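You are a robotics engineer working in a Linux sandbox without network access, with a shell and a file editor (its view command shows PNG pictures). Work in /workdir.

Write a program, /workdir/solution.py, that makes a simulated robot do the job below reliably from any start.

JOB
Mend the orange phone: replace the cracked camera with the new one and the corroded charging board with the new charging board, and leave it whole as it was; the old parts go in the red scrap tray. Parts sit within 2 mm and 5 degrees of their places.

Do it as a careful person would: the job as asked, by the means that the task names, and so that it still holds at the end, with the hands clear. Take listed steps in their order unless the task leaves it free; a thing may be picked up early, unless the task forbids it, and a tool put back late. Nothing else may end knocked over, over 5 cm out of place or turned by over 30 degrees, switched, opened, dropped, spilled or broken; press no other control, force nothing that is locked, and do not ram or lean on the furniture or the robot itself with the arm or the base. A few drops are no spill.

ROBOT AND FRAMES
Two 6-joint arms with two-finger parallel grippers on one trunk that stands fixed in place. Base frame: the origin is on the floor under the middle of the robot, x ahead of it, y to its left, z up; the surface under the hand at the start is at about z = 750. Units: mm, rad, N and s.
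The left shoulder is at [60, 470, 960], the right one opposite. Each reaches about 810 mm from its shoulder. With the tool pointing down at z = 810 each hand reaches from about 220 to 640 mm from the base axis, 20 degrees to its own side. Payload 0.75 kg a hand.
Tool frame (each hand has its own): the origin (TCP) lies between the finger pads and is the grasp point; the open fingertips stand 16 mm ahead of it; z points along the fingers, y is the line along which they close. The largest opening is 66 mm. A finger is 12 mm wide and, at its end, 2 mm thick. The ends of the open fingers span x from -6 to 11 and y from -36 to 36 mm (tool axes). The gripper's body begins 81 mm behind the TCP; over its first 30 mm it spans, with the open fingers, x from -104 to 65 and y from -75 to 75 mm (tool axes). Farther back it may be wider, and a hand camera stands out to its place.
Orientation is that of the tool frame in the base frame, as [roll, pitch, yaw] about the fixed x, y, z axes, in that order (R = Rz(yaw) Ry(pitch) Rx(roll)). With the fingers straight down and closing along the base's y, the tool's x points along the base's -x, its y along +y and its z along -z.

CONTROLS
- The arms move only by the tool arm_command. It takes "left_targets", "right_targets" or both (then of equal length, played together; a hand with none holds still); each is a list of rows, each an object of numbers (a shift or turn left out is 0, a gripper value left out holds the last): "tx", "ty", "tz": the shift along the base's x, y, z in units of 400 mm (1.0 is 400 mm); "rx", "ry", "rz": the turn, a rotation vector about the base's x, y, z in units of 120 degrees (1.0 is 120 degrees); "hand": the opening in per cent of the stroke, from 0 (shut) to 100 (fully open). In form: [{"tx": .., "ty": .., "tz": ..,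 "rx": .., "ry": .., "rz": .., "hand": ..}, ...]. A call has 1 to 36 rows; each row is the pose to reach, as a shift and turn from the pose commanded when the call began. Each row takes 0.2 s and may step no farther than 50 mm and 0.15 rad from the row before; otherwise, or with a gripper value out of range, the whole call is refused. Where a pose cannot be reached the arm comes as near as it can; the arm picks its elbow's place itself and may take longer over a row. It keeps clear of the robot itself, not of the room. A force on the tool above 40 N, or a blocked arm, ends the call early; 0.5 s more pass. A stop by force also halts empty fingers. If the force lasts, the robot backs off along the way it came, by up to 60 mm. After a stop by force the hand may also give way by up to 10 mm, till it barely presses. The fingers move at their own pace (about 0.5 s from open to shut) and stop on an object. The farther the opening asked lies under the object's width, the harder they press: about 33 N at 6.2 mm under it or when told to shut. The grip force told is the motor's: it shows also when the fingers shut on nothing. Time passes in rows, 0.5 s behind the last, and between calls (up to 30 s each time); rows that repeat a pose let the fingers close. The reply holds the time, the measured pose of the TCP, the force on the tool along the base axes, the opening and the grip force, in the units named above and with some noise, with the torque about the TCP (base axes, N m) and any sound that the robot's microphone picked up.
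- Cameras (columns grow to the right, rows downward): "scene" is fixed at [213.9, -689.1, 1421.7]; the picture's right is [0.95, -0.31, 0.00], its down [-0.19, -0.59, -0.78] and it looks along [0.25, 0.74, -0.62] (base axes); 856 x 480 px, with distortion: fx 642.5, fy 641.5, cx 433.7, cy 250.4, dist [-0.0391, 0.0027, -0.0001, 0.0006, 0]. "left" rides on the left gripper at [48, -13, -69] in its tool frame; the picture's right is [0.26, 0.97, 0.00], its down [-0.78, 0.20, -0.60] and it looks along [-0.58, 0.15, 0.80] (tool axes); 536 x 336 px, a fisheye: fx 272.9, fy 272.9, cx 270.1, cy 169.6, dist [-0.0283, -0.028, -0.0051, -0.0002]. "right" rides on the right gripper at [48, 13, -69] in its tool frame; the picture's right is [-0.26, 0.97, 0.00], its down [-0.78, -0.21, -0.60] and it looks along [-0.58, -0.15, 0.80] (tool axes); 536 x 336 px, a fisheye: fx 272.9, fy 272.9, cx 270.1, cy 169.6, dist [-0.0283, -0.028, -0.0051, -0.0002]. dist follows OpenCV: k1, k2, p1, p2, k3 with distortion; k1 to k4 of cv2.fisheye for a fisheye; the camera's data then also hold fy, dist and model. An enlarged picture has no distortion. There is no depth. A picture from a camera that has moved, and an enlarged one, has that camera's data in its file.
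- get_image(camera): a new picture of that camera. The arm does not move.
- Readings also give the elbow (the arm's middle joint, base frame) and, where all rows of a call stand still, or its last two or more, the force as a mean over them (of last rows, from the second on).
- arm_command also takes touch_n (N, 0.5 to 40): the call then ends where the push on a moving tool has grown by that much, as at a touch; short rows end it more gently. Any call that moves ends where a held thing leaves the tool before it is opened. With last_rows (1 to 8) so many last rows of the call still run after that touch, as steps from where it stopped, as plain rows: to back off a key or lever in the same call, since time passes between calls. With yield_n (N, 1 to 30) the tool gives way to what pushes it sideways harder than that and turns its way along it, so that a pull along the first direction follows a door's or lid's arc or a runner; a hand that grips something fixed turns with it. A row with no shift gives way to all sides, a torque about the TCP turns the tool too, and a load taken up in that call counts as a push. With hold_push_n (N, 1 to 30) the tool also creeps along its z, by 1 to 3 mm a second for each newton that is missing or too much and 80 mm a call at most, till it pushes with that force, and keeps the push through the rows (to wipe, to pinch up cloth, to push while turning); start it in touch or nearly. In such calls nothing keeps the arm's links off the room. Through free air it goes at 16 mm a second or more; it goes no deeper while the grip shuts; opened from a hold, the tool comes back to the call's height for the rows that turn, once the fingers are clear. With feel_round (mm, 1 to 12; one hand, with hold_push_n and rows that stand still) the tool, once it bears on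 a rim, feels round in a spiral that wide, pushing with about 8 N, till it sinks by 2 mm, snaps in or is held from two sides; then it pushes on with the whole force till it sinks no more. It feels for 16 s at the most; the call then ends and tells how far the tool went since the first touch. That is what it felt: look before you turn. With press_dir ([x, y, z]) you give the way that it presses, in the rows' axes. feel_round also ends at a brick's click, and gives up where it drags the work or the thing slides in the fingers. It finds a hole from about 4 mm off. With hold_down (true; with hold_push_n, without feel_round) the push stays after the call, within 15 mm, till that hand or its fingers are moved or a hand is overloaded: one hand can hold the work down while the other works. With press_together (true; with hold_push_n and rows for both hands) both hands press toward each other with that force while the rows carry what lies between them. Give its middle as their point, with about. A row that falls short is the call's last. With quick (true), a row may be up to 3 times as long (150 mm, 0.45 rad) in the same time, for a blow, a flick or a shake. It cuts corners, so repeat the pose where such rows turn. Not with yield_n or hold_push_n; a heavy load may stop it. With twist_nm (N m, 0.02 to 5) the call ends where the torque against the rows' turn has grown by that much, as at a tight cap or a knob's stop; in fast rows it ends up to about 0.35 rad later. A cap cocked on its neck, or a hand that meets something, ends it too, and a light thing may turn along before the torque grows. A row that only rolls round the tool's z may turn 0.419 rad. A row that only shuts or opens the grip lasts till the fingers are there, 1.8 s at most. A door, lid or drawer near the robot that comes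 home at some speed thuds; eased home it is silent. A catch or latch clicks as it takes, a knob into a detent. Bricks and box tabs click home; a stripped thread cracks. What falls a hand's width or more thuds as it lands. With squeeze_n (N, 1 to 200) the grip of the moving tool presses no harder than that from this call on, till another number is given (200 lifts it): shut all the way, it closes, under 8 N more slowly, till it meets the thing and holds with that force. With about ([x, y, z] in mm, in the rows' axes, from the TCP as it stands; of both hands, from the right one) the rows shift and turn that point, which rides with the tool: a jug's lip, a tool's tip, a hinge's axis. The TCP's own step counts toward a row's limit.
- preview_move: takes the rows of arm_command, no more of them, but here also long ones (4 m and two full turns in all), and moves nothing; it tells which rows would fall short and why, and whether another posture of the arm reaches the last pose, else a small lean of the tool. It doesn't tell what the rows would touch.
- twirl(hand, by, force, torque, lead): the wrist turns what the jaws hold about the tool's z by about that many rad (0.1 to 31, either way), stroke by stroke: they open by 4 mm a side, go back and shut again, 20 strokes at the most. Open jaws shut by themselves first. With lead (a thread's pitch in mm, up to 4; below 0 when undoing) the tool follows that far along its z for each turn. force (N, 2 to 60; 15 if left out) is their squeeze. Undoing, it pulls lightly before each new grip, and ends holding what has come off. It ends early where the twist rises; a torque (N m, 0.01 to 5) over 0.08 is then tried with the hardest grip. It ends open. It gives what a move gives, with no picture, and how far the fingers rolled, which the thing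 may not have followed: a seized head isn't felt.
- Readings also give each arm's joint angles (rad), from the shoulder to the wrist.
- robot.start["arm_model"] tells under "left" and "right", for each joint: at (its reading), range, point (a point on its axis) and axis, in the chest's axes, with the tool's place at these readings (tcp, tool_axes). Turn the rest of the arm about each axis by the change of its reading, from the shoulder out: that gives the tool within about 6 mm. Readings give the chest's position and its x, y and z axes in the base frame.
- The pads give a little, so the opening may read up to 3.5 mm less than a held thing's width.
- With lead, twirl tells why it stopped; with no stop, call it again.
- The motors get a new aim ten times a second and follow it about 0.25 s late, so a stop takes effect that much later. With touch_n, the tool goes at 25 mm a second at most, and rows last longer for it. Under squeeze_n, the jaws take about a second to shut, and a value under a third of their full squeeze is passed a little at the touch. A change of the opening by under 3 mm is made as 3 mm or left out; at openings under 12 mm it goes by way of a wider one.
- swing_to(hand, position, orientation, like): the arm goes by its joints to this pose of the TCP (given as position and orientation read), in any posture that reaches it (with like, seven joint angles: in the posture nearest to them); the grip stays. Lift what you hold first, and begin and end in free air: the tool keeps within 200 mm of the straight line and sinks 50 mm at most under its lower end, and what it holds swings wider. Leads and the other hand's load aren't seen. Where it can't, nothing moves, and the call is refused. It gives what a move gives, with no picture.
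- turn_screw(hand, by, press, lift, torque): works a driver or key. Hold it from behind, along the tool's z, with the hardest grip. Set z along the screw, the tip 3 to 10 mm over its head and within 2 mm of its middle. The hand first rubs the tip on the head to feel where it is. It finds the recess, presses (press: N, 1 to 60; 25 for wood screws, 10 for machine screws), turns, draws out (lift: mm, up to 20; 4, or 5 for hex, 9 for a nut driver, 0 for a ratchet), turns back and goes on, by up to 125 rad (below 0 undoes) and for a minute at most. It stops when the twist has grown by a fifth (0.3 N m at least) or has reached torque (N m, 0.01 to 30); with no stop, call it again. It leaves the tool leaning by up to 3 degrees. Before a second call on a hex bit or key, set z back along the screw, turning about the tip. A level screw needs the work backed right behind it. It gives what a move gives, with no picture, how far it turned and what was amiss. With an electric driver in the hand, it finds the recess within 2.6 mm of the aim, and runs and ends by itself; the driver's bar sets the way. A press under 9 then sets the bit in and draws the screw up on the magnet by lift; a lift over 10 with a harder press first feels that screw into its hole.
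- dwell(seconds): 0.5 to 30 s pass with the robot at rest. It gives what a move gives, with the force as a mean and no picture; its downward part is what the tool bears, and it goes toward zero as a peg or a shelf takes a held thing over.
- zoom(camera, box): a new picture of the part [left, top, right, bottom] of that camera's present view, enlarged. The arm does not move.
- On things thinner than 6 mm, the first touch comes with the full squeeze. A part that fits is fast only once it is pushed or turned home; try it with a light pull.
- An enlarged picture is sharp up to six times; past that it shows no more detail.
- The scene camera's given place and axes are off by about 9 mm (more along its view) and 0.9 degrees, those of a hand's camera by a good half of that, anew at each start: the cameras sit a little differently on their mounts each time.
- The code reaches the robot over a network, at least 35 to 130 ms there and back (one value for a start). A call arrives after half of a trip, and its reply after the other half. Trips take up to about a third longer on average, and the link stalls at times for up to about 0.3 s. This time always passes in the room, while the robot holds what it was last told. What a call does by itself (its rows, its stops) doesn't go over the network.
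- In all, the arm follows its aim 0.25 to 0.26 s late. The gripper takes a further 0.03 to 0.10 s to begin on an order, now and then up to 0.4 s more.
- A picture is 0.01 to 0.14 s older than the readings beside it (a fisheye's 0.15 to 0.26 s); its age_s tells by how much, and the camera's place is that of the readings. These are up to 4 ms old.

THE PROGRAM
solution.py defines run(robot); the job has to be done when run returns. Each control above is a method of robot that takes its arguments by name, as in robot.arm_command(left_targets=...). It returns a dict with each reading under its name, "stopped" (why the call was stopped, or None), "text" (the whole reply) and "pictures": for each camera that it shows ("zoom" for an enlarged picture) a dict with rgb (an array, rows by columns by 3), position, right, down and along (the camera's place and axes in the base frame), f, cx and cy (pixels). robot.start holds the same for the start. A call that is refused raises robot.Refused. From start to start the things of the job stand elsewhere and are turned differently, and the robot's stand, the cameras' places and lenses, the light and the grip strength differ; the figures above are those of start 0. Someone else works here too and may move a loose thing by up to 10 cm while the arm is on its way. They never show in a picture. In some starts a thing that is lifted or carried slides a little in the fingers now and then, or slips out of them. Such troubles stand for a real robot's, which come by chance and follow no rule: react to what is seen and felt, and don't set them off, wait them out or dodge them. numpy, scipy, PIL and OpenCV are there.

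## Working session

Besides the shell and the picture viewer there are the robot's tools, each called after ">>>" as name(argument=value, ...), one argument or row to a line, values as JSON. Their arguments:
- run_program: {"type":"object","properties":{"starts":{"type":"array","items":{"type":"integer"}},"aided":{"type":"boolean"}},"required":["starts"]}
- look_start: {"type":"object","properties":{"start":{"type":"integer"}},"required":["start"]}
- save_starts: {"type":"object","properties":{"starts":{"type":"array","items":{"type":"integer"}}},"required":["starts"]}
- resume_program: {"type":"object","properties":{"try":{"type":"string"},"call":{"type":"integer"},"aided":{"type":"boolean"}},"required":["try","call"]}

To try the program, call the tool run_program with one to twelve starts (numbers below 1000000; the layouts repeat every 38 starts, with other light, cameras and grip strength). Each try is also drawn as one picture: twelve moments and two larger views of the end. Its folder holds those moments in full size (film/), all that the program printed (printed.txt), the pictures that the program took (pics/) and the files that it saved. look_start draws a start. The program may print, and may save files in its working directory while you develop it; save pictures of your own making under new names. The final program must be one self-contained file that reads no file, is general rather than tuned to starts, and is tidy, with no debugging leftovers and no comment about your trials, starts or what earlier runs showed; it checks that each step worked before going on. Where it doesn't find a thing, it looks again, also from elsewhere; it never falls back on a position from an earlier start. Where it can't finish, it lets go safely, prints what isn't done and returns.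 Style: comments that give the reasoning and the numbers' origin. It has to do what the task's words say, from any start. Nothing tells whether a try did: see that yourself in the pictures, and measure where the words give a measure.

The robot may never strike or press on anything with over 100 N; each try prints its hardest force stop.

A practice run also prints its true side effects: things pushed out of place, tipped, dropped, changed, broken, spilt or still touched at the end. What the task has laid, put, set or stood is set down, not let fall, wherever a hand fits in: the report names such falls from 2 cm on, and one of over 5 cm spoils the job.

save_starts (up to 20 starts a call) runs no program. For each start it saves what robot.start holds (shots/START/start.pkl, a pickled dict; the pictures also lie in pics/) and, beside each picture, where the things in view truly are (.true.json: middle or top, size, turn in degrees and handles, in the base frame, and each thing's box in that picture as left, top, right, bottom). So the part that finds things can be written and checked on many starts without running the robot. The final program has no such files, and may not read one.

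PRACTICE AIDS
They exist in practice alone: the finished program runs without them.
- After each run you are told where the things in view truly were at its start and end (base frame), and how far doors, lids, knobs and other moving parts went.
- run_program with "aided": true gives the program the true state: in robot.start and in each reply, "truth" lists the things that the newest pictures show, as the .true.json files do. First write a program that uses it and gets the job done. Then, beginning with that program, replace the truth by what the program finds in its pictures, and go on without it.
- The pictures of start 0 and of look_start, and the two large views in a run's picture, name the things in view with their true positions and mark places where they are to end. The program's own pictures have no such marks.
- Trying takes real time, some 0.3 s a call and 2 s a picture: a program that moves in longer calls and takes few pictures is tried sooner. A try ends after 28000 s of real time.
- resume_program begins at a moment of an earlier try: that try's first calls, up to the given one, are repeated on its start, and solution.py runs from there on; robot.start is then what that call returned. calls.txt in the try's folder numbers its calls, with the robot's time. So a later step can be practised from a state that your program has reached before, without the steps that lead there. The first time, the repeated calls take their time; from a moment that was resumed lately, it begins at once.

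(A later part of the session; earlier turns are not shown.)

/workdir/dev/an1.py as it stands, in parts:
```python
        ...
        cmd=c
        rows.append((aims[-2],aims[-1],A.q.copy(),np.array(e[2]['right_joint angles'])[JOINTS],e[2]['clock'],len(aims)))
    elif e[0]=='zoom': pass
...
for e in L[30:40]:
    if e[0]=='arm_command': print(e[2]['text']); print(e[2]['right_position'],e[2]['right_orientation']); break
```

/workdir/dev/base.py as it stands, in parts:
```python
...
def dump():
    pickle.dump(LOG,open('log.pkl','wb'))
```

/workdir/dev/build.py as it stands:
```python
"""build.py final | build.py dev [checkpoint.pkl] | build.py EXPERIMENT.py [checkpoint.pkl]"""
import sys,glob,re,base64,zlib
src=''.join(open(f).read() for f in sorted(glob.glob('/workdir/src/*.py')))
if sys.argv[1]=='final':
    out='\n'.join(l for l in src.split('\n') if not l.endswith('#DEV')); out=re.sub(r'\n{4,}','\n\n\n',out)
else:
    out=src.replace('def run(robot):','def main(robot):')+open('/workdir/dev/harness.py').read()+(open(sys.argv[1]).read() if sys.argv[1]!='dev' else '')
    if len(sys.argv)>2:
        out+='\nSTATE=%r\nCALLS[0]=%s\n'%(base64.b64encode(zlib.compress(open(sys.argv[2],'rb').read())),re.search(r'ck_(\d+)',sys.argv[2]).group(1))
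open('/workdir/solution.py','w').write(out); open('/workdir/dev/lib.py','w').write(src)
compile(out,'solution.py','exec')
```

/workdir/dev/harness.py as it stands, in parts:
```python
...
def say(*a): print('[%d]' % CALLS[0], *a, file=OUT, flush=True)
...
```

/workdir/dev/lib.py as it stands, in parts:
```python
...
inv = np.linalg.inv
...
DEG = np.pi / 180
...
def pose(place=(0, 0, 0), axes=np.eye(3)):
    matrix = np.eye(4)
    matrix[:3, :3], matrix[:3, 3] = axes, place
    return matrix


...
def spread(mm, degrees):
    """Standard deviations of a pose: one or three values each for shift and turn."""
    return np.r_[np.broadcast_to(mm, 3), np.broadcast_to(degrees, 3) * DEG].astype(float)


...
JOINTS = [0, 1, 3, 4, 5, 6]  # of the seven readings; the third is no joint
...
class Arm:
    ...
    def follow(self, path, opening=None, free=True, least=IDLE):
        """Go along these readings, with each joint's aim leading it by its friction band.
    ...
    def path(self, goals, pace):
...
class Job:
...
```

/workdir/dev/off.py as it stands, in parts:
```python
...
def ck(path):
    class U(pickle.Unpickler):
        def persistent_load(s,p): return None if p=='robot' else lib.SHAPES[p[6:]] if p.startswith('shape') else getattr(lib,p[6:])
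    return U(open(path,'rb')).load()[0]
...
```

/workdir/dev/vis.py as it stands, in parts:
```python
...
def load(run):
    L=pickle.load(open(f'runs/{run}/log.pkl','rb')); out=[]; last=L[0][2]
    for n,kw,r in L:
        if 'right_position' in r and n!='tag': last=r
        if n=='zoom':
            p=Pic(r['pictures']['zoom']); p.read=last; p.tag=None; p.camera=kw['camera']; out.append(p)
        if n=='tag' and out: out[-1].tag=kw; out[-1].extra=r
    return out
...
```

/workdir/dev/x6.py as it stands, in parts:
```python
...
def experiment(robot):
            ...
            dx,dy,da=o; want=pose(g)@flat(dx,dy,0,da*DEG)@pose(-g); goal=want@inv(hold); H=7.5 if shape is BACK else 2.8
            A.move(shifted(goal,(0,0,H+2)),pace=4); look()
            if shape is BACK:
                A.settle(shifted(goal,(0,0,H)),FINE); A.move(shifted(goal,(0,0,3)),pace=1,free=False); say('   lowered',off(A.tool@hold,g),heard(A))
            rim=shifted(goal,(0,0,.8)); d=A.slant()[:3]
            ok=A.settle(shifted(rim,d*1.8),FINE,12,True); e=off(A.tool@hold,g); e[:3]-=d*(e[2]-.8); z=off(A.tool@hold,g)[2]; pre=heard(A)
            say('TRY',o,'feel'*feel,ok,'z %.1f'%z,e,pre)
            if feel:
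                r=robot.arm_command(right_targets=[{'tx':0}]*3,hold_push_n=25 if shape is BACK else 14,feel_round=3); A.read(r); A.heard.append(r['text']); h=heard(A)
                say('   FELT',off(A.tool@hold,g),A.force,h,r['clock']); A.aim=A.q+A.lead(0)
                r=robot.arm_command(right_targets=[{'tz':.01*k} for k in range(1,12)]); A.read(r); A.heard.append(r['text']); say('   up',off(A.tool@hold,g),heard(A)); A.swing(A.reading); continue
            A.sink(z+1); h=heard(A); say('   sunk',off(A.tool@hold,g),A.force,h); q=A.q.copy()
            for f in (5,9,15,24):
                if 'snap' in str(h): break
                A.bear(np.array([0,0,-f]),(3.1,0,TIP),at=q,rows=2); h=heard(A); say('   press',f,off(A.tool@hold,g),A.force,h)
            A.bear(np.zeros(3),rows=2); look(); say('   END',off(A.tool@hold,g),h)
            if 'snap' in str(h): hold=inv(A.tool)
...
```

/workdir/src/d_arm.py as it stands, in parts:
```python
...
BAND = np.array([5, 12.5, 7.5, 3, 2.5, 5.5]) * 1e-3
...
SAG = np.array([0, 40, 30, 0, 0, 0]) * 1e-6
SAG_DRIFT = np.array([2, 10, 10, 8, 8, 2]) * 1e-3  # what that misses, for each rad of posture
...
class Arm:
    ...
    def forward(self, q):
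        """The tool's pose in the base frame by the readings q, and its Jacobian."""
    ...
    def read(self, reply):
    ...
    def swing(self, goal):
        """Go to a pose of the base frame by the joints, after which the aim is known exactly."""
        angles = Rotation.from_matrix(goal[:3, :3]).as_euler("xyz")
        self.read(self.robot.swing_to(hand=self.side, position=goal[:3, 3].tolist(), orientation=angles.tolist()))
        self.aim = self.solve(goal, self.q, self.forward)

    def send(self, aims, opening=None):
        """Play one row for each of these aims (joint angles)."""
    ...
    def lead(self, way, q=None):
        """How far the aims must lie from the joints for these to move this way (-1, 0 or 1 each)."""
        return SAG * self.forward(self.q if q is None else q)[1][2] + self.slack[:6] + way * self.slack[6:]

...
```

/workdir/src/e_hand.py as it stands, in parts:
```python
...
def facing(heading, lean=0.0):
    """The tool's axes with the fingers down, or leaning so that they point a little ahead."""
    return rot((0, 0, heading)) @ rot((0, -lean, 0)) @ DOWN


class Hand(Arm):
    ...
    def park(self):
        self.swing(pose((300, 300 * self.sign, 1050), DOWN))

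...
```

```bash
cd /workdir; cat > /tmp/t6.py <<'E'
import sys,pickle; sys.path.insert(0,'/workdir/dev')
from lib import *
np.set_printoptions(precision=1,suppress=True,linewidth=220)
L=pickle.load(open('runs/%s/log.pkl'%sys.argv[1],'rb')); a,b=int(sys.argv[2]),int(sys.argv[3])
n=0
for e in L:
    if e[0] in('arm_command','zoom','swing_to','get_image','dwell'):
        n+=1; last=e
    if e[0]=='follow' and a<=e[1]<=b:
        side,p0,p1,q,way,turned,free,ln,slack,jz=e[2]
        print(e[1],'want',(p1-p0)*1e3,'got',(q-p0)*1e3,'way',way.astype(int),int(free),'mid',slack[:6]*1e3,'band',slack[6:]*1e3,'F',np.array(last[2][side+'_wrist_force']))
E
python3 /tmp/t6.py 017_start11 413 446
```

```text
414 want [  16.9 -295.6  523.4   -0.9 -245.2 -503.1] got [  13.7 -300.7  522.8   -6.  -245.9 -498.2] way [ 1 -1  1 -1 -1 -1] 1 mid [ 1.7  2.6 -1.3 -0.8 -0.8  2.6] band [ 4.1 13.2  7.4  1.7  1.7  5.9] F [ 6.8  5.6 -3.4]
415 want [  3.   80.1  16.5   4.7 -90.3  -4.6] got [  5.8  86.5  20.2   3.  -87.1  -4.6] way [ 1  1  1  1 -1  0] 1 mid [ 1.7 -0.8 -3.6 -0.9 -2.3  2.6] band [ 4.1 13.1  7.4  1.7  1.7  5.9] F [-0.2 -2.1  2.8]
418 want [ -1.9  30.5  -1.8   0.7 -39.4   5.2] got [ -4.3  34.9  -5.9   0.3 -37.4   5.9] way [-1  1 -1  0 -1  1] 1 mid [ 1.7 -2.3 -2.7 -0.8 -2.8  2.6] band [ 4.1 13.   7.4  1.7  1.7  5.9] F [-5.1 -4.2  3.7]
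421 want [  1.7   7.6   5.4   1.4 -21.2  -2. ] got [  0.5   8.2   0.    3.3 -12.8  -4.4] way [ 1  1  1  0 -1  0] 1 mid [ 1.7 -2.4 -1.9 -0.8 -4.7  2.6] band [ 4.1 13.   7.4  1.7  1.7  5.9] F [1.6 1.3 2.5]
422 want [  1.2  11.9   5.9  -2.  -21.3   2.4] got [ -0.   12.3   1.8   0.5 -14.1  -0.6] way [ 1  1  1  0 -1  0] 0 mid [ 1.7 -2.4 -1.9 -0.8 -4.7  2.6] band [ 4.1 13.   7.4  1.7  1.7  5.9] F [2.1 1.7 3.2]
423 want [0.  7.3 0.  0.  0.  0. ] got [ 0.2  8.4  0.6  2.8  0.  -2.1] way [0 1 0 0 0 0] 0 mid [ 1.7 -2.4 -1.9 -0.8 -4.7  2.6] band [ 4.1 13.   7.4  1.7  1.7  5.9] F [-3.5 -2.2  2.7]
424 want [ 0.  -1.3  0.   0.   0.   0. ] got [-0.1 -1.8 -1.3  4.   0.4 -5.3] way [ 0 -1  0  0  0  0] 0 mid [ 1.7 -2.4 -1.9 -0.8 -4.7  2.6] band [ 4.1 13.   7.4  1.7  1.7  5.9] F [ 0.6  2.8 -4.9]
425 want [0.  1.2 0.  0.  0.  0. ] got [-0.5  1.9  0.7 -3.2 -2.   1. ] way [0 1 0 0 0 0] 0 mid [ 1.7 -2.4 -1.9 -0.8 -4.7  2.6] band [ 4.1 13.   7.4  1.7  1.7  5.9] F [-1.  -2.7  2.2]
426 want [ 0. -1.  0.  0.  0.  0.] got [-0.3 -8.5  0.9 -2.3 -4.5 -0.5] way [ 0 -1  0  0  0  0] 0 mid [ 1.7 -2.4 -1.9 -0.8 -4.7  2.6] band [ 4.1 13.   7.4  1.7  1.7  5.9] F [ 2.7  3.3 -4.7]
427 want [  2.1 -24.8   1.5  -3.6  30.7   9.8] got [  0.7 -31.2   5.8  -5.1  35.4  10.4] way [ 1 -1  1 -1  1  1] 1 mid [ 1.7 -0.9 -2.  -0.8 -5.6  2.5] band [ 4.1 12.9  7.3  1.7  1.6  5.9] F [ 1.2 -0.8 -3.6]
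430 want [  2.4  18.5  -2.6  -1.4 -24.7   2.8] got [  3.2  21.6  -7.3  -3.8 -22.9   4.9] way [ 1  1 -1  0 -1  0] 1 mid [ 1.7 -1.5 -1.7 -0.8 -5.9  2.5] band [ 4.1 12.9  7.3  1.7  1.6  5.9] F [-2.8 -3.2  3.7]
431 want [ 0.  -3.1  4.7  0.  -1.8  0. ] got [ 0.1 -4.2  1.9  0.9 -3.  -1.6] way [ 0 -1  1  0 -1  0] 1 mid [ 1.7 -1.5 -1.7 -0.8 -5.9  2.5] band [ 4.1 12.9  7.3  1.7  1.6  5.9] F [ 5.7  4.4 -5.2]
432 want [0.  1.1 2.9 0.  1.3 0. ] got [ 0.8  3.2  1.3 -0.8  0.9  1.5] way [0 1 1 0 1 0] 1 mid [ 1.7 -1.5 -1.7 -0.8 -5.9  2.5] band [ 4.1 12.9  7.3  1.7  1.6  5.9] F [-0.7  0.6  2.4]
433 want [ -1.8  10.4   1.9   2.3 -12.5  -1.9] got [ -1.3  13.2   1.    1.4 -12.3  -2.6] way [-1  1  1  0 -1  0] 0 mid [ 1.7 -1.5 -1.7 -0.8 -5.9  2.5] band [ 4.1 12.9  7.3  1.7  1.6  5.9] F [-0.2  0.8  2.9]
434 want [0.  3.3 0.  0.  0.  0. ] got [ 1.   6.  -1.  -2.7  3.7  3.3] way [0 1 0 0 0 0] 0 mid [ 1.7 -1.5 -1.7 -0.8 -5.9  2.5] band [ 4.1 12.9  7.3  1.7  1.6  5.9] F [-1.7 -3.2  1.4]
435 want [ 0.  -2.2  0.   0.   0.   0. ] got [ 0.3 -8.2 -0.6 -3.1 -4.1  1.8] way [ 0 -1  0  0  0  0] 0 mid [ 1.7 -1.5 -1.7 -0.8 -5.9  2.5] band [ 4.1 12.9  7.3  1.7  1.6  5.9] F [ 3.   1.4 -4.9]
436 want [0.  6.3 0.  0.  0.  0. ] got [ -0.9   7.9   0.6  -0.7 -10.4  -2.4] way [0 1 0 0 0 0] 0 mid [ 1.7 -1.5 -1.7 -0.8 -5.9  2.5] band [ 4.1 12.9  7.3  1.7  1.6  5.9] F [-0.1 -1.4  3. ]
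437 want [ 0.  -1.8  0.   0.   0.   0. ] got [-1.8 -5.   0.2  7.3 -2.6 -7.9] way [ 0 -1  0  0  0  0] 0 mid [ 1.7 -1.5 -1.7 -0.8 -5.9  2.5] band [ 4.1 12.9  7.3  1.7  1.6  5.9] F [ 1.2  1.6 -5. ]
438 want [  1.1 -28.    0.    0.4  45.    5.7] got [  2.5 -30.8  -0.5   2.9  39.9   4.8] way [ 1 -1  0  0  1  1] 1 mid [ 1.7 -1.  -2.1 -0.8 -5.1  2.5] band [ 4.1 12.9  7.4  1.7  1.7  5.9] F [ 3.   1.  -4.8]
441 want [ -0.5  14.2   2.   -3.9 -13.1   3. ] got [ -0.1  15.4   4.2  -2.6 -11.8  -0.1] way [ 0  1  1 -1 -1  0] 1 mid [ 1.7 -1.2 -2.  -0.8 -5.3  2.5] band [ 4.1 12.9  7.4  1.7  1.7  5.9] F [-1.1 -1.5  2.2]
442 want [ 0.  -1.3 -2.   0.  -1.1  0. ] got [ 0.1 -3.5 -7.7 -1.1 -1.2  2.9] way [ 0 -1 -1  0 -1  0] 1 mid [ 1.7 -1.2 -2.  -0.8 -5.3  2.5] band [ 4.1 12.9  7.4  1.7  1.7  5.9] F [-0.7 -0.6 -5.4]
443 want [0.  2.2 5.5 0.  0.2 0. ] got [-1.1  4.5  5.8  3.  -1.3 -5.4] way [0 1 1 0 1 0] 1 mid [ 1.7 -1.2 -2.  -0.8 -5.3  2.5] band [ 4.1 12.9  7.4  1.7  1.7  5.9] F [0.7 0.8 3. ]
444 want [  0.5  10.3   0.   -3.3 -11.6   5.7] got [  0.3  11.7  -0.3  -1.1 -14.3   2. ] way [ 0  1  0 -1 -1  1] 0 mid [ 1.7 -1.2 -2.  -0.8 -5.3  2.5] band [ 4.1 12.9  7.4  1.7  1.7  5.9] F [-2.1 -2.1  3. ]
445 want [0.  4.4 0.  0.  0.  0. ] got [ 0.6  4.2  1.1 -4.8 -7.7  6.4] way [0 1 0 0 0 0] 0 mid [ 1.7 -1.2 -2.  -0.8 -5.3  2.5] band [ 4.1 12.9  7.4  1.7  1.7  5.9] F [ 0.8 -1.3  3.5]
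```

```bash
cd /workdir; cat > /tmp/t7.py <<'E'
import sys,pickle; sys.path.insert(0,'/workdir/dev')
from lib import *
np.set_printoptions(precision=1,suppress=True,linewidth=220)
ALL={}
for r in ['016_start4','017_start0','017_start1','017_start3','017_start7','017_start11','017_start12']:
    L=pickle.load(open('runs/%s/log.pkl'%r,'rb'))
    F=[(e[1],)+tuple(e[2]) for e in L if e[0]=='follow' and e[2][0]=='right']
    if len(F[0])<11: continue
    ALL[r]=F
    want=np.array([f[3]-f[2] for f in F])*1e3; got=np.array([f[4]-f[2] for f in F])*1e3; way=np.array([f[5] for f in F]); free=np.array([f[7] for f in F])
    small=abs(want).max(1)<15
    idle=(way==0)&small[:,None]; mv=(way!=0)&small[:,None]&free[:,None]; big=(abs(want)>10)&free[:,None]
    print(r,len(F),small.sum())
    print('  idle rms',np.array([np.sqrt(np.mean(got[idle[:,j],j]**2)) if idle[:,j].any() else 0 for j in range(6)]),' small-move rms',np.array([np.sqrt(np.mean((got-want)[mv[:,j],j]**2)) for j in range(6)]),' big',np.array([np.sqrt(np.mean((got-want)[big[:,j],j]**2)) for j in range(6)]))
    print('  band',F[-1][9][6:]*1e3)
pickle.dump(ALL,open('/tmp/follow.pkl','wb'))
E
python3 /tmp/t7.py
```

```text
Traceback (most recent call last):
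  File "/tmp/t7.py", line 8, in <module>
    if len(F[0])<11: continue
           ~^^^
IndexError: list index out of range
```

```bash
cd /workdir; sed -i 's/if len(F\[0\])<11/if not F or len(F[0])<11/' /tmp/t7.py; python3 /tmp/t7.py
```

```text
017_start0 79 36
  idle rms [0.6 1.  1.7 1.4 3.8 1.2]  small-move rms [0.8 3.  4.5 2.1 4.1 2.6]  big [1.7 3.9 5.8 3.9 5.  3.8]
  band [ 5.2 12.8  5.8  1.9  1.4  6.4]
017_start1 119 59
  idle rms [0.5 1.  5.7 2.  4.7 1.5]  small-move rms [1.7 3.2 4.  4.4 4.8 4.5]  big [1.6 4.5 9.4 3.9 5.3 3.8]
  band [ 4.7 13.4  5.3  2.4  1.1  7.1]
017_start3 96 40
  idle rms [0.4 1.  3.7 2.7 4.3 1. ]  small-move rms [1.4 3.4 3.9 3.5 4.8 3.3]  big [1.3 4.  6.7 4.9 5.5 4.4]
  band [ 5.1 14.2  6.9  1.3  2.   5.8]
017_start7 75 31
  idle rms [0.5 1.  2.4 1.7 4.6 0.8]  small-move rms [1.6 2.9 3.4 3.  4.2 0.8]  big [1.6 3.1 4.7 2.9 4.5 2.7]
  band [ 4.3 14.   8.2  2.6  1.9  5.7]
017_start11 285 166
  idle rms [0.5 1.1 2.1 2.1 4.1 1.9]  small-move rms [2.3 2.6 6.1 2.9 5.  3.2]  big [1.5 3.4 5.7 3.8 4.9 3.9]
  band [ 4.2 12.9  7.7  1.8  1.9  6.1]
017_start12 248 142
  idle rms [0.5 0.8 2.1 2.  4.5 1.2]  small-move rms [0.4 2.4 3.9 3.  4.5 2.4]  big [1.1 3.4 6.6 3.9 5.3 4.2]
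  band [ 5.2 13.9  5.5  1.4  1.2  4.6]
```

```bash
cd /workdir; cat > /tmp/t8.py <<'E'
import sys,pickle; sys.path.insert(0,'/workdir/dev')
from lib import *
np.set_printoptions(precision=1,suppress=True,linewidth=220)
for r in ['017_start11','017_start12','017_start1']:
    L=pickle.load(open('runs/%s/log.pkl'%r,'rb')); n=0; prev=None
    for e in L:
        if e[0] in('arm_command','zoom','swing_to','get_image','dwell'):
            n+=1
            if e[0]=='zoom': continue
            if e[0]=='arm_command' and 'right_targets' in e[1]:
                rows=e[1]['right_targets']
                if len(rows)==3 and rows[0].get('hand')==0 and prev is not None:
                    a,b=prev,e[2]
                    print(n,'row',np.array([rows[0][k] for k in('tx','ty','tz')])*400,'dpos',np.subtract(b['right_position'],a['right_position']),'dq',np.subtract(b['right_joint angles'],a['right_joint angles'])[JOINTS]*1e3,'F',np.array(a['right_wrist_force']),np.array(b['right_wrist_force']),'dt %.1f'%(b['clock']-a['clock']),'pop' if 'pop' in b['text'] else '')
            prev=e[2]
E
python3 /tmp/t8.py
```

```text
63 row [1.8 1.8 7. ] dpos [ 0.  -0.3  0. ] dq [0. 0. 0. 0. 2. 0.] F [-3.7 -3.2  1.7] [-4.6 -2.7 -0.2] dt 1.7 
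91 row [2.1 2.  5.8] dpos [ 0.1 -1.1 -0.1] dq [-2.  0.  0. -2.  4.  0.] F [0.1 0.4 2.6] [ 0.2 -2.6 -0.2] dt 1.7 
127 row [1.5 1.3 6.1] dpos [ 0.  -0.3  0. ] dq [0. 0. 0. 0. 0. 0.] F [-3.8 -3.   1.9] [ 0.8  0.5 -0.1] dt 1.7 
158 row [-2.1 -1.4 -6.4] dpos [ 0.3 -1.3  2.5] dq [-4.  0. -8.  2. 16.  0.] F [-1.2 -0.8 -3.4] [-11.6  -9.4   1.3] dt 1.7 pop
189 row [1.3 0.8 7.9] dpos [ 0.2 -0.7  0.3] dq [-1.  0.  0.  0.  3.  0.] F [-4.9 -3.7  1.9] [ 1.4  0.4 -0.5] dt 1.2 
217 row [0.8 0.2 5.4] dpos [0.9 1.7 2.6] dq [ 0.  0. -9.  2.  3. -5.] F [ -7.4 -10.4   2.3] [ 3.5  5.2 -0.6] dt 1.2 
264 row [-1.8 -1.7 -6.6] dpos [0.5 0.4 0.3] dq [ 2.  0.  0. -4.  0.  6.] F [-2.  -1.3 -3.8] [-1.1 -1.  -0.6] dt 1.1 pop
295 row [-0.6 -2.  -7.3] dpos [0.  0.3 0.2] dq [0. 0. 0. 2. 0. 0.] F [ 0.4 -0.4 -3.3] [-0.9 -2.6 -0.9] dt 1.2 
342 row [-1.7 -2.3 -5.8] dpos [-0.7 -0.3  0.2] dq [0. 0. 0. 2. 4. 0.] F [ 0.6  1.2 -3.3] [-0.6 -1.2  0.4] dt 1.2 
391 row [-0.8 -0.2 -3.8] dpos [0.  0.1 1. ] dq [ 0. -1.  0.  0.  0.  0.] F [ 2.5  1.3 -5.9] [-0.9 -0.7 -0.2] dt 1.2 
446 row [2.7 2.2 4.6] dpos [-0.4  0.2  0.2] dq [0. 0. 0. 0. 1. 1.] F [ 0.8 -1.3  3.5] [-0.4 -0.2 -0.4] dt 1.7 
487 row [-2.  -0.7 -6. ] dpos [1.1 0.1 0.8] dq [ 0. -2.  0. -2. -5.  0.] F [ 6.   3.9 -5.3] [ 3.5  1.5 -0.9] dt 1.2 
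68 row [-1.8 -1.4 -7.7] dpos [-0.1  0.5  0. ] dq [ 0.  0.  0.  2. -2.  1.] F [ 7.   4.9 -4.6] [ 1.5  0.9 -0.5] dt 1.2 
95 row [2.3 1.7 8. ] dpos [ 0.  -1.2 -0.2] dq [ 0.  0.  2. -3.  1.  0.] F [-1.2 -1.4  2.2] [5.5 4.  0.5] dt 1.1 
123 row [1.8 1.4 7.3] dpos [-0.1  0.2  0.1] dq [0. 0. 0. 0. 0. 0.] F [-4.2 -3.8  2.1] [-1.1 -0.2  1.1] dt 1.1 pop
155 row [-1.4 -0.2 -9. ] dpos [ 0.3 -3.5 -0.1] dq [-5.  0.  2. -4.  7.  0.] F [ 7.8  6.3 -4.7] [-10.   -7.7   0.4] dt 1.7 
184 row [2.  1.5 8.7] dpos [ 0.  -0.3 -0.1] dq [ 1.  0.  0. -3.  0.  4.] F [0.9 0.2 2.6] [8.4 6.4 0.2] dt 1.2 
212 row [-0.7 -1.4 -9.2] dpos [-0.5  0.4 -0.6] dq [ 0. -2.  7.  0. -9.  0.] F [10.1 14.  -5. ] [11.  13.2  0. ] dt 1.2 
251 row [1.7 1.4 7.4] dpos [-0.4 -0.1  0.1] dq [0. 0. 0. 2. 2. 0.] F [-2.5 -2.7  3. ] [-0.3  0.6  0. ] dt 1.1 pop
338 row [-1.4 -2.4 -8.1] dpos [-0.5 -1.   0. ] dq [ 0. -2.  3.  0.  4.  0.] F [ 3.8  5.1 -3.2] [-3.3 -6.4  0.3] dt 1.1 
372 row [2.3 2.8 6.5] dpos [ 0.1  0.9 -0.2] dq [ 0.  0.  2.  5. -4.  0.] F [ 0.1 -0.4  2.9] [1.3 1.8 0.4] dt 1.7 
422 row [2.  1.  4.3] dpos [-0.1  0.   0.1] dq [0. 0. 0. 0. 0. 0.] F [-2.1 -0.4  3. ] [ 0.4  0.2 -0.2] dt 1.2 
456 row [3.  2.4 5.8] dpos [ 0.   0.  -0.1] dq [0. 0. 0. 0. 0. 0.] F [ 0.5 -0.2  2.8] [1.6 1.5 0.8] dt 1.7 
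497 row [ 4.1 -1.3  6.3] dpos [-0.4 -0.2  0. ] dq [0. 0. 0. 0. 2. 0.] F [-0.3 -0.5  3. ] [4.6 2.5 0.4] dt 1.1 
67 row [-2.  -1.1 -7. ] dpos [ 0.1 -0.7  0. ] dq [0. 0. 0. 0. 2. 0.] F [ 0.4  0.8 -4.2] [-2.1 -3.1 -0.3] dt 1.1 
96 row [-1.7 -1.5 -7.1] dpos [-0.4  1.3  1.9] dq [ 1.  0. -7. -2.  7.  0.] F [ 1.2  1.6 -2.6] [-7.7 -4.6 -0.2] dt 1.7 pop
121 row [0.7 0.7 7.1] dpos [-0.3 -0.1  0. ] dq [ 0.  1. -2.  2.  4.  0.] F [-7.4 -5.9  2.5] [-1.2 -2.3  0.5] dt 1.2 pop
151 row [2.  1.6 7.6] dpos [ 0.2 -1.1  0.2] dq [-2.  0.  0.  0.  3.  0.] F [-2.8 -2.2  0.8] [-0.3 -1.3 -1. ] dt 1.6 pop
179 row [1.4 1.2 7.9] dpos [-0.5  0.5  0.1] dq [ 2.  0. -2.  0.  5.  2.] F [ 0.  -1.4  1.6] [-5.  -3.8 -0.4] dt 1.2 pop
212 row [ -1.8  -2.7 -10.8] dpos [-3.7  3.6  0.9] dq [ 9. -2.  1. -2. -3.  2.] F [11.8 16.8 -5.1] [ 8.5 14.   0.9] dt 1.2 
```

```bash
cd /workdir; cat > /tmp/e1.py <<'E'

def experiment(robot):
    job = Job(robot); h = job.hands[0]; job.hands[1].park()
    h.swing(pose((500, -130, 830), facing(0)))
    h.send([h.q + h.lead(0)] * 3)
    def go(tag, rows):
        r = robot.arm_command(right_targets=rows); q = h.q.copy(); h.read(r)
        say(tag, 'dq', (h.q - q) * 1e3, 'F', h.force, 'T', r['right_ft_torque'])
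    for k in range(8): go('zero', [dict(tx=0.0)] * 3)
    for k in range(4): go('zero+hand', [dict(hand=30 + 40 * (k % 2))] * 3)
    for k in range(10): go('tiny', [dict(tz=(-1) ** k * 0.02 / 400)] * 3)
    for k in range(10): go('0.5mm', [dict(tz=(-1) ** k * 0.5 / 400)] * 3)
    for k in range(10): go('there and back', [dict(tz=3 / 400), dict(tz=0.0), dict(tz=0.0), dict(tz=0.0)])
    for k in range(10): go('3mm', [dict(tz=(-1) ** k * 3 / 400)] * 3)
    for k in range(8): go('zero', [dict(tx=0.0)] * 3)
E
python3 dev/build.py /tmp/e1.py
```

```text
(no output)
```

>>> run_program(
  starts=[11],
  aided=true,
)

```text
start 11: the program ran to its end; ended at 79 s after 63 calls; force stops 0; side effects: none; picture: runs/018_start11/film.png
truly, at the start (base frame, mm): phone chassis middle [450.0, -144.0, 782.0], turned -90.0 degrees; new camera middle [401.0, 1.0, 764.0], turned -90.0 degrees; new charging board middle [338.0, 0.0, 763.0], turned -87.0 degrees; phone back middle [450.0, -144.0, 786.0], turned -90.0 degrees; cracked camera middle [501.0, -127.0, 786.0], turned -90.0 degrees; red scrap tray top [520.0, 1.0, 754.0], turned -90.0 degrees; contact plate middle [440.0, -450.0, 762.0], turned -90.0 degrees; battery cell middle [325.0, -405.0, 763.0], turned -90.0 degrees; battery cell middle [325.0, -439.0, 763.0], turned -90.0 degrees; cell spacer middle [545.0, -450.0, 760.0], turned -90.0 degrees; battery cell middle [325.0, -473.0, 763.0], turned -90.0 degrees; battery cell middle [325.0, -507.0, 763.0], turned -90.0 degrees; battery cell middle [325.0, -541.0, 763.0], turned -90.0 degrees; cleaning caddy middle [450.0, 197.0, 761.0], turned -90.0 degrees; scrap tray middle [520.0, 1.0, 760.0], turned -90.0 degrees; battery cell middle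 [325.0, -575.0, 763.0], turned -90.0 degrees
truly, at the end (base frame, mm): phone chassis middle [450.0, -144.0, 782.0], turned -90.0 degrees; new camera middle [401.0, 1.0, 764.0], turned -90.0 degrees; new charging board middle [338.0, 0.0, 763.0], turned -87.0 degrees; phone back middle [450.0, -144.0, 786.0], turned -90.0 degrees; cracked camera middle [501.0, -127.0, 786.0], turned -90.0 degrees; red scrap tray top [520.0, 1.0, 754.0], turned -90.0 degrees; scrap tray middle [520.0, 1.0, 760.0], turned -90.0 degrees; leaflet middle [760.0, -120.0, 883.0], turned -90.0 degrees; battery cell middle [325.0, -405.0, 763.0], turned -90.0 degrees; cell spacer middle [545.0, -450.0, 760.0], turned -90.0 degrees; contact plate middle [440.0, -450.0, 762.0], turned -90.0 degrees; cleaning caddy middle [450.0, 197.0, 761.0], turned -90.0 degrees; battery cell middle [325.0, -439.0, 763.0], turned -90.0 degrees; polishing cloth middle [437.0, 489.0, 769.0], its own corners [[398.0, 489.0, 751.0], [456.0, 413.0, 751.0], [380.0, 514.0, 776.0], [455.0, 609.0, 751.0]], 23% lying open; battery cell middle [325.0, -473.0, 763.0], turned -90.0 degrees
```

```bash
cd /workdir; cut -c1-150 runs/018_start11/out.txt | sed 's/   */ /g'
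```

```text
[4] zero dq [ 0.11 -0.35 0.67 0. -0.32 0.11] F [ 7.4 4.9 -0.5] T [-0.07, 0.02, 0.11]
[5] zero dq [-0.03 -0.48 1.27 -0. -0.8 -0.03] F [ 7.3 4.5 -0.6] T [-0.07, 0.04, 0.08]
[6] zero dq [ 0.11 -0.35 0.67 0. -0.32 0.11] F [7.1 4.6 0.5] T [-0.06, 0.04, 0.07]
[7] zero dq [ 0.14 0.28 -0.52 0.63 1.04 -0.04] F [ 8.3 5.7 -0.5] T [-0.1, 0.02, 0.0]
[8] zero dq [ 0.11 -0.35 0.67 0. -0.32 0.11] F [ 8.1 6.1 -0.6] T [-0.1, -0.01, 0.0]
[9] zero dq [-0.03 -0.48 1.27 -0. -0.79 -0.03] F [ 7.5 6.5 -0.6] T [-0.07, -0.03, -0.03]
[10] zero dq [-0.03 -0.61 1.18 -0. -0.57 -0.03] F [ 7.2 5.4 -0.6] T [-0.1, 0.01, -0.02]
[11] zero dq [0. 0. 0. 0. 0. 0.] F [ 6.3 5.3 -0.4] T [-0.08, 0.0, -0.01]
[12] zero+hand dq [-0.25 0.1 -0.18 2.9 0.46 -1.05] F [ 2.1 1.5 -0.7] T [0.0, -0.09, -0.04]
[13] zero+hand dq [ 0.04 0.61 -1.12 -3.3 2.94 0.91] F [ 2.1 0.6 -0.6] T [-0.02, -0.09, 0.02]
[14] zero+hand dq [ 0.51 -0.29 0.21 0.02 0.08 0.5 ] F [-2.9 -1.8 -0.7] T [0.0, -0.11, 0.0]
[15] zero+hand dq [-0.34 1.26 -1.84 -1.51 -4.6 0.15] F [ 8.3 5.5 -0.7] T [0.02, 0.14, 0.05]
[16] tiny dq [-0.03 -0.61 1.18 -0. -0.57 -0.03] F [ 7.1 5.5 -0.9] T [-0.02, 0.14, 0.04]
[17] tiny dq [ 0.11 -0.21 0.76 0. -0.54 0.11] F [ 6.1 5. -0.7] T [-0.03, 0.11, 0.01]
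[18] tiny dq [ 0.11 -0.34 0.67 0. -0.32 0.11] F [6.2 5. 0.2] T [0.02, 0.13, -0.01]
[19] tiny dq [-0.03 -0.61 1.18 -0. -0.57 -0.03] F [ 6. 4.6 -1.5] T [-0.03, 0.11, 0.04]
[20] tiny dq [0. 0. 0. 0. 0. 0.] F [ 6. 4.1 -0.6] T [0.0, 0.09, 0.01]
[21] tiny dq [ 0.11 -0.35 0.67 0. -0.32 0.11] F [ 5.5 3.6 -0.6] T [-0.03, 0.12, 0.02]
[22] tiny dq [ 0.22 -0.69 1.33 0.01 -0.64 0.22] F [ 4.9 4.6 -0.3] T [-0.01, 0.04, 0.02]
[23] tiny dq [0. 0. 0. 0. 0. 0.] F [4.8 3.7 0.1] T [0.03, 0.08, 0.04]
[24] tiny dq [0. 0. 0. 0. 0. 0.] F [ 5. 3. -0.6] T [0.0, 0.06, 0.01]
[25] tiny dq [-0.03 -0.61 1.17 -0. -0.57 -0.03] F [ 4.3 3.7 -1.1] T [0.0, 0.09, 0.04]
[26] 0.5mm dq [ 0. 0. 0. 0. -0. -0.] F [ 3.3 2.7 -1.2] T [-0.03, 0.08, 0.01]
[27] 0.5mm dq [ 0. 0. -0. -0. 0. 0.] F [ 3.8 1.8 -0.7] T [0.02, 0.1, 0.04]
[28] 0.5mm dq [ 0.47 1.04 -2.94 0.7 7.69 0.18] F [-4.3 -3.1 -0.6] T [0.01, -0.14, -0.01]
[29] 0.5mm dq [-0.54 -1.12 0.39 1.63 -0.49 -0.97] F [-9.4 -7.2 -0.6] T [0.0, -0.12, -0.03]
[30] 0.5mm dq [ 0.03 0.33 -1.34 -1.45 0.82 0.43] F [-8.9 -6.1 -0.9] T [0.0, -0.11, 0.01]
[31] 0.5mm dq [ 0.03 0.47 -1.27 0. 0.79 0.03] F [-4.4 -3.1 -0.5] T [-0.05, 0.02, 0.0]
[32] 0.5mm dq [ 0.03 0.48 -1.27 0. 0.79 0.03] F [-4.4 -3.2 0.3] T [-0.09, 0.02, -0.03]
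[33] 0.5mm dq [-0.08 0.95 -1.84 -0. 0.89 -0.08] F [-1.2 -0.6 1.2] T [-0.12, 0.08, -0.01]
[34] 0.5mm dq [0. 0. 0. 0. 0. 0.] F [-1.1 -0.2 0. ] T [-0.09, 0.06, 0.0]
[35] 0.5mm dq [-0.57 -1.07 2.03 1.63 -2.18 -1. ] F [ 0.9 -0.2 0.1] T [-0.11, 0.05, -0.02]
[36] there and back dq [ 0.39 0.3 -0.27 -1.24 -1.62 0.76] F [1.3 1.7 0.6] T [-0.09, 0.05, -0.02]
[37] there and back dq [ 0.08 -1.09 1.75 0. -0.66 0.08] F [-2.5 -1.9 0.8] T [-0.1, 0.06, 0.0]
[38] there and back dq [-0.11 0.34 -0.66 -0. 0.32 -0.11] F [ 3.8 2.9 -0.4] T [-0.12, 0.04, -0.03]
[39] there and back dq [-0.03 -0.61 1.18 -0. -0.57 -0.03] F [1.7 2.1 0.1] T [-0.12, 0.03, -0.01]
[40] there and back dq [0. 0. 0. 0. 0. 0.] F [3.3 2.6 0.4] T [-0.07, 0.06, 0.0]
[41] there and back dq [0. 0. 0. 0. 0. 0.] F [-2.3 -2.1 -0.5] T [0.02, -0.08, -0.01]
[42] there and back dq [-0.06 0.71 -2. 0.2 4.88 -1.17] F [-2.8 -2.7 0.7] T [-0.1, 0.06, 0.0]
[43] there and back dq [ 0.64 0.22 -0.15 -0.22 -3.66 0.75] F [1.5 0.6 0.3] T [-0.09, 0.06, 0.02]
[44] there and back dq [ 0.05 -1.7 2.93 0. -1.24 0.05] F [1.5 1.6 0.5] T [-0.08, 0.04, 0.01]
[45] there and back dq [-0.13 0.99 -0.24 0.42 -3.56 0.8 ] F [7.1 4.3 0.3] T [-0.08, 0.05, 0.01]
[46] 3mm dq [-0.12 -0.24 0.55 -0.62 3.89 -1.01] F [-0.3 0.3 -1.1] T [0.04, -0.14, -0.01]
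[47] 3mm dq [-0.07 -0.02 3.13 1.02 -5.12 -0.32] F [ 5.8 4.7 -0.2] T [-0.07, 0.01, 0.03]
[48] 3mm dq [ 0.34 -1.15 1.92 -1.01 1.24 0.59] F [ 5.1 3.8 -1.7] T [0.01, -0.1, -0.03]
[49] 3mm dq [-0.54 -0.45 0.84 1.63 -1.61 -0.98] F [ 0. -0.2 -0.1] T [-0.05, 0.1, 0.02]
[50] 3mm dq [ 0.35 1.51 -3.48 -0.73 7.58 1.47] F [-3.3 -2. -1.2] T [0.07, -0.1, -0.02]
[51] 3mm dq [ 0.25 -0.23 0.04 -0.42 -2.01 0.4 ] F [-1.5 -1.1 0.3] T [-0.05, 0.06, 0.01]
[52] 3mm dq [ 0.04 -1.37 -2.52 0.44 6.09 -0.12] F [-7.5 -5.7 -1.7] T [0.05, -0.11, 0.03]
[53] 3mm dq [-0.71 1.41 -2.88 0.95 -5.54 -0.86] F [1.9 1.4 0.9] T [-0.11, 0.09, -0.04]
[54] 3mm dq [-0.13 -0.24 0.56 -0.59 3.89 -0.03] F [-1.1 -0.5 -1.1] T [0.07, -0.12, -0.01]
[55] 3mm dq [ 0.24 -0.1 0.1 0.59 -4.21 0.14] F [0. 0.8 0.4] T [-0.08, 0.08, 0.0]
[56] zero dq [ 0. 0.13 0.09 0. -0.23 0. ] F [ 0.3 0.2 -0.7] T [-0.1, 0.03, 0.01]
[57] zero dq [0. 0. 0. 0. 0. 0.] F [1.1 0.5 0.9] T [-0.07, 0.07, -0.01]
[58] zero dq [ 0.11 -0.34 0.66 0. -0.32 0.11] F [-0.7 1.1 0.3] T [-0.11, 0.07, 0.0]
[59] zero dq [0. 0. 0. 0. 0. 0.] F [0. 0.5 0.7] T [-0.07, 0.08, -0.02]
[60] zero dq [ 0. 0.13 0.09 0. -0.23 0. ] F [ 0.9 -0.1 -0.1] T [-0.03, 0.02, 0.03]
[61] zero dq [0. 0. 0. 0. 0. 0.] F [-0.2 0.3 0.6] T [-0.04, 0.04, 0.0]
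[62] zero dq [0. 0. 0. 0. 0. 0.] F [0.1 0.5 0. ] T [-0.06, 0.02, 0.02]
[63] zero dq [0. 0. 0. 0. 0. 0.] F [-0.2 -0.5 0.3] T [-0.03, 0.04, 0.03]
[63] real time 64
```

```bash
cd /workdir; cat > /tmp/t9.py <<'E'
import sys,pickle; sys.path.insert(0,'/workdir/dev')
from off import *
from scipy.optimize import minimize
ALL=pickle.load(open('/tmp/follow.pkl','rb')); J=ck('runs/017_start0/ck_169.pkl'); h=J.hands[0]
D=[]
for r,F in ALL.items():
    prev=np.r_[np.zeros(6),BAND]; seq=[]
    for n,side,p0,p1,q,way,turned,free,ln,slack,jz in F:
        moved=(abs(p1-turned)>0.006)&(way!=0)
        z=prev[:6]+way*prev[6:]+p1-q      # lead that was truly needed, less SAG
        seq.append((abs(p1-p0).max(),moved&free,way,z,inv(h.forward(q)[1]),q,h.forward(q)[1][2],abs(p1-turned))); prev=slack
    D.append(seq)
def run(x,show=False):
    sp,so=np.exp(x[0]),np.exp(x[1])*DEG; own=np.exp(x[2:8])*1e-3; drift=np.exp(x[8:14])*1e-3; walk=np.exp(x[14])*1e-3; band=x[15:21]*1e-3; sag=np.array([0,x[21],x[22],0,x[23],0])*1e-6
    nll=0; R=[]
    for seq in D:
        s=np.r_[np.zeros(6),band]; P=np.diag(np.r_[SAG_DRIFT/2,band*np.exp(x[24])+3e-4]**2)
        for far,m,way,z,Ji,q,jz,dist in seq:
            P[:6,:6]+=np.diag((drift*far)**2+walk**2)
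            if not m.any(): continue
            H=np.c_[np.eye(6),np.diag(way)][m]; A=Ji[m]*spread(sp,so/DEG); S=H@P@H.T+A@A.T+np.diag(own[m]**2); e=(z-sag*jz)[m]-H@s
            Si=inv(S); nll+=0.5*(e@Si@e+np.linalg.slogdet(S)[1]); K=P@H.T@Si; s=s+K@e; P=P-K@H@P
            r=np.full(6,np.nan); r[m]=e; R.append(r)
    if show: print('rms',np.sqrt(np.nanmean(np.array(R)**2,0))*1e3,'nll',nll)
    return nll
x0=np.r_[np.log(.5),np.log(.1),np.log([1.4]*6),np.log(SAG_DRIFT*1e3),np.log(.01),BAND*1e3,0,0,0,np.log(.25)]
run(x0,True); x1=x0.copy(); x1[14]=np.log(.2)
r=minimize(run,x1,method='L-BFGS-B',options=dict(maxiter=25)); x=r.x; run(x,True)
print('pos',np.exp(x[0]),'ori',np.exp(x[1]),'own',np.exp(x[2:8]),'drift',np.exp(x[8:14]),'walk',np.exp(x[14]),'band',x[15:21],'sag',x[21:24],'bandsd',np.exp(x[24]))
E
time python3 /tmp/t9.py
```

```text
rms [1.46 3.6  6.42 3.83 5.08 3.95] nll -8618.796054543247
rms [1.39 3.12 6.14 3.12 4.89 3.76] nll -9240.180440662047
pos 0.4871262688844169 ori 0.12793121664412951 own [0.06 1.27 1.65 1.24 1.11 1.38] drift [0.02 0.   0.01 0.02 0.03 0.09] walk 0.12811696548017515 band [ 4.8  13.51  6.3   1.52  1.33  5.88] sag [ 0.19 -0.04  0.08] bandsd 0.02704536127514446
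real	0m27.709s
user	0m28.651s
sys	0m0.117s
```

```bash
cd /workdir; cat > /tmp/t10.py <<'E'
exec(open('/tmp/t9.py').read().split('def run')[0])
for name,seq in zip(ALL,D):
    out=[]
    for j in range(6):
        S=[(w[j],z[j],jz[j]) for far,m,w,z,Ji,q,jz,dist in seq if m[j]]; S=np.array(S)
        c,*_=np.linalg.lstsq(np.c_[np.ones(len(S)),S[:,0]],S[:,1],rcond=None); out.append((c[0]*1e3,c[1]*1e3,np.std(S[:,1]-c[0]-c[1]*S[:,0])*1e3))
    out=np.array(out); print(name,'mid',out[:,0],'band',out[:,1],'sd',out[:,2])
allq=[s for seq in D for s in seq]
for j in range(6):
    S=[s for s in allq if s[1][j]]
    A=np.array([[1,s[2][j],s[6][j]/100,np.sin(s[5][2]/2),s[2][j]*np.log(s[7][j]/0.03)] for s in S]); b=np.array([s[3][j] for s in S])*1e3
    c,*_=np.linalg.lstsq(A,b,rcond=None); C=np.sqrt(np.diag(inv(A.T@A+1e-9*np.eye(5))))*np.std(b-A@c)
    print(j,len(S),'coef(1,way,lever/100,sin q3/2,way*log dist)',c,'+-',C,'sd %.2f'%np.std(b-A@c))
E
python3 /tmp/t10.py
```

```text
017_start0 mid [-0.24 -1.39 -2.29  0.42  1.15 -0.13] band [ 5.39 12.59  5.88  1.42  0.92  6.17] sd [1.5  2.92 5.01 2.33 4.34 3.86]
017_start1 mid [-0.64 -1.66  1.11 -0.41 -0.34 -0.85] band [ 4.71 13.82  4.48  1.77  0.54  6.88] sd [1.46 3.71 7.97 3.11 5.11 3.82]
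017_start3 mid [-0.16 -2.66  0.18 -0.18 -0.32 -1.04] band [ 5.27 14.14  6.93  1.72  2.13  5.54] sd [1.15 2.99 5.34 3.86 4.93 3.76]
017_start7 mid [-0.08 -1.39 -0.26 -0.83 -0.57  0.62] band [ 4.43 13.79  7.95  2.51  1.71  5.73] sd [1.38 2.32 3.9  2.35 3.83 2.7 ]
017_start11 mid [ 0.64 -1.42 -0.77 -0.76 -1.84  1.46] band [ 4.18 13.02  8.22  1.72  2.42  6.13] sd [1.37 2.81 5.03 2.84 4.63 3.81]
017_start12 mid [ 0.07 -2.2   1.   -0.09 -1.8   0.72] band [ 4.99 14.11  5.76  1.28  1.36  4.59] sd [1.13 3.12 7.03 2.87 5.56 3.58]
0 171 coef(1,way,lever/100,sin q3/2,way*log dist) [-0.97  4.79  0.    1.77  0.01] +- [    0.43     0.17 45104.77     0.74     0.12] sd 1.43
1 394 coef(1,way,lever/100,sin q3/2,way*log dist) [-14.55  13.64  -1.45   9.08   0.01] +- [5.83 0.16 0.75 3.49 0.13] sd 3.05
2 314 coef(1,way,lever/100,sin q3/2,way*log dist) [-14.3    6.78  -5.19  -0.33   0.6 ] +- [8.51 0.36 2.14 4.97 0.21] sd 5.99
3 176 coef(1,way,lever/100,sin q3/2,way*log dist) [ 0.29  1.27  8.42 -0.87 -0.11] +- [0.8  0.24 1.3  1.37 0.2 ] sd 2.67
4 438 coef(1,way,lever/100,sin q3/2,way*log dist) [ 0.85  1.79  8.63 -1.96 -0.26] +- [1.09 0.25 1.73 1.72 0.21] sd 4.89
5 238 coef(1,way,lever/100,sin q3/2,way*log dist) [  -1.7     5.4  3745.64    3.45    0.27] +- [   0.96    0.32 3296.07    1.62    0.13] sd 3.77
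```

```bash
cd /workdir; cat > /tmp/t10.py <<'E'
exec(open('/tmp/t9.py').read().split('def run')[0])
allq=[s for seq in D for s in seq]
for j in range(6):
    S=[s for s in allq if s[1][j]]
    for cols in ([0,1,2],[1,2]):
        A=np.array([[1,s[2][j],s[6][j]/100] for s in S])[:,cols]; b=np.array([s[3][j] for s in S])*1e3
        c,*_=np.linalg.lstsq(A,b,rcond=1e-3); C=np.sqrt(np.diag(inv(A.T@A+1e-3*np.eye(len(cols)))))*np.std(b-A@c)
        print(j,len(S),c,'+-',C,'sd %.2f'%np.sqrt(np.mean((b-A@c)**2)),'lever',np.percentile(A[:,-1],[5,50,95]))
E
python3 /tmp/t10.py; sed -n '/^\[266\] PLAN/,/^\[321\] ====/p' runs/017_start12/out.txt | cut -c1-170 | sed 's/   */ /g' | grep -v spot
```

```text
0 171 [0.02 4.8  0.  ] +- [ 0.11  0.11 45.86] sd 1.45 lever [0. 0. 0.]
0 171 [4.8 0. ] +- [ 0.11 45.86] sd 1.45 lever [0. 0. 0.]
1 394 [ 0.32 13.6   0.41] +- [1.1  0.16 0.21] sd 3.08 lever [-6.13 -5.18 -3.62]
1 394 [13.6   0.35] +- [0.16 0.03] sd 3.08 lever [-6.13 -5.18 -3.62]
2 314 [-12.55   7.05  -4.46] +- [3.01 0.35 1.06] sd 6.07 lever [-3.32 -2.84 -2.13]
2 314 [ 6.68 -0.06] +- [0.35 0.12] sd 6.24 lever [-3.32 -2.84 -2.13]
3 176 [-0.2   1.33  8.12] +- [0.2  0.21 1.23] sd 2.67 lever [-0.39  0.03  0.25]
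3 176 [1.31 8.25] +- [0.21 1.23] sd 2.68 lever [-0.39  0.03  0.25]
4 438 [-0.38  1.75  8.04] +- [0.27 0.24 1.63] sd 4.90 lever [-0.39 -0.04  0.06]
4 438 [1.79 9.16] +- [0.23 1.41] sd 4.91 lever [-0.39 -0.04  0.06]
5 238 [0.29 5.77 0.  ] +- [  0.25   0.25 121.46] sd 3.84 lever [-0. -0.  0.]
5 238 [5.77 0.  ] +- [  0.25 121.46] sd 3.85 lever [-0. -0.  0.]
[266] PLAN in the scrap tray left grip [-48. 0.] 0 lean 24 corroded charging board [ 61.01 139.9 3.99] yaw -45.0 tilt 0.0 9.5
[275] mount [ 49.33 -13.6 -73.07] [ 0.04 0.19 -0.28] 0.9763888888888889 [0.17 0.2 0.18] [0.1 0.13 0.07]
[276] located left [328.31 47.77 133.24] [0.81 1.07 2.44] [-0.83 -0.01 1.35] 0.72
[280] located left [339.46 -60.95 41.2 ] [-2.12 0.71 -1.4 ] [-0.99 0.39 -0.46] 0.87
[280] see corroded charging board [-133.82 75.42 -0.03] yaw 0.2 tilt 0.0 |true [-134. 76. 0.] 0 0 0.91
[283] located left [342.22 -62.73 30.56] [ 0.15 -0.01 0.33] [-0.1 -0.04 -0.02] 0.87
[283] see corroded charging board [-133.75 75.45 -0.11] yaw 0.2 tilt 0.0 |true [-134. 76. 0.] 0 0 0.91
[285] settle 1 [-0.67 -0.7 1.78] [-0.49 0.33 0.03]
[290] down [ 0.79 -0.63 1.7 ] [ 0.37 -0.05 0.44]
[293] located left [342.19 -62.17 27.47] [-0.04 0.04 0.04] [-0.04 0.02 -0.06] 0.86
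[293] see corroded charging board [-133.54 75.43 -0.17] yaw 0.2 tilt 0.1 |true [-134. 76. 0.] 0 0 0.89
[295] settle 1 [ 0.29 -0.17 0.05] [-0.2 0.06 -0.04]
[300] down [ 0.63 0.93 -0.29] [ 0.28 -0.36 0.05]
[301] gripped 18.7 [-0.64 -0. 0.43] [-0.54 0.26 -0. ]
[303] located left [342.78 -60.74 19.07] [-0.04 -0.44 0.16] [0.05 0.03 0.06] 0.86
[303] load corroded charging board [-133.27 76.93 -0.1 ] yaw 0.2 tilt 0.3 |true [-134. 77. 0.] 0 0 0.90 [ 0.32 0.05 -0.2 0.18 -0.22 -0.19]
[307] located left [341.87 -57.19 28.14] [-0.25 0.31 -0.18] [ 0.04 -0.01 -0.04] 0.81
[307] load corroded charging board [-134.23 80.78 8.8 ] yaw 0.1 tilt 1.2 |true [-135. 81. 9.] 0 1 0.87 [ 0.03 0. -0.08 0.06 -0.08 -0. ]
[310] located left [543.85 21.93 47.03] [-1.13 2.22 -1.56] [ 0.15 -0.47 0.16] 0.81
[310] load corroded charging board [ 60.21 140.97 27.78] yaw -44.9 tilt 0.6 |true [ 60. 141. 27.] -45 0 0.84 [-0.16 -0.04 0.09 -0.2 0.06 0.03]
[310] see scrap tray [ 71.09 144.89 -0.01] yaw 90.0 tilt 0.0 |true [ 70. 145. 0.] 0 0 0.93
[311] TEXT ['stopped in row 7 (left hand): the held thing left the tool; the commanded pose is now the measured one']
[311] MISHAP stopped in row 7 (left hand): the held thing left the tool; the commanded pose is now the measured one
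[318] located left [509.36 119.18 70.16] [-0.33 -1.17 -1.2 ] [-0.66 0.41 0.03] 0.82
[321] located left [439.68 35.78 71.07] [-0.76 0.75 0.28] [-0.1 -0.08 -0.06] 0.8
[321] inspected corroded charging board [ 61.34 140.81 4.05] yaw -44.8 tilt 0.2 |true [ 62. 141. 4.] -45 0 0.92
[321] ==== STEP 5 new charging board in the phone real 638
```

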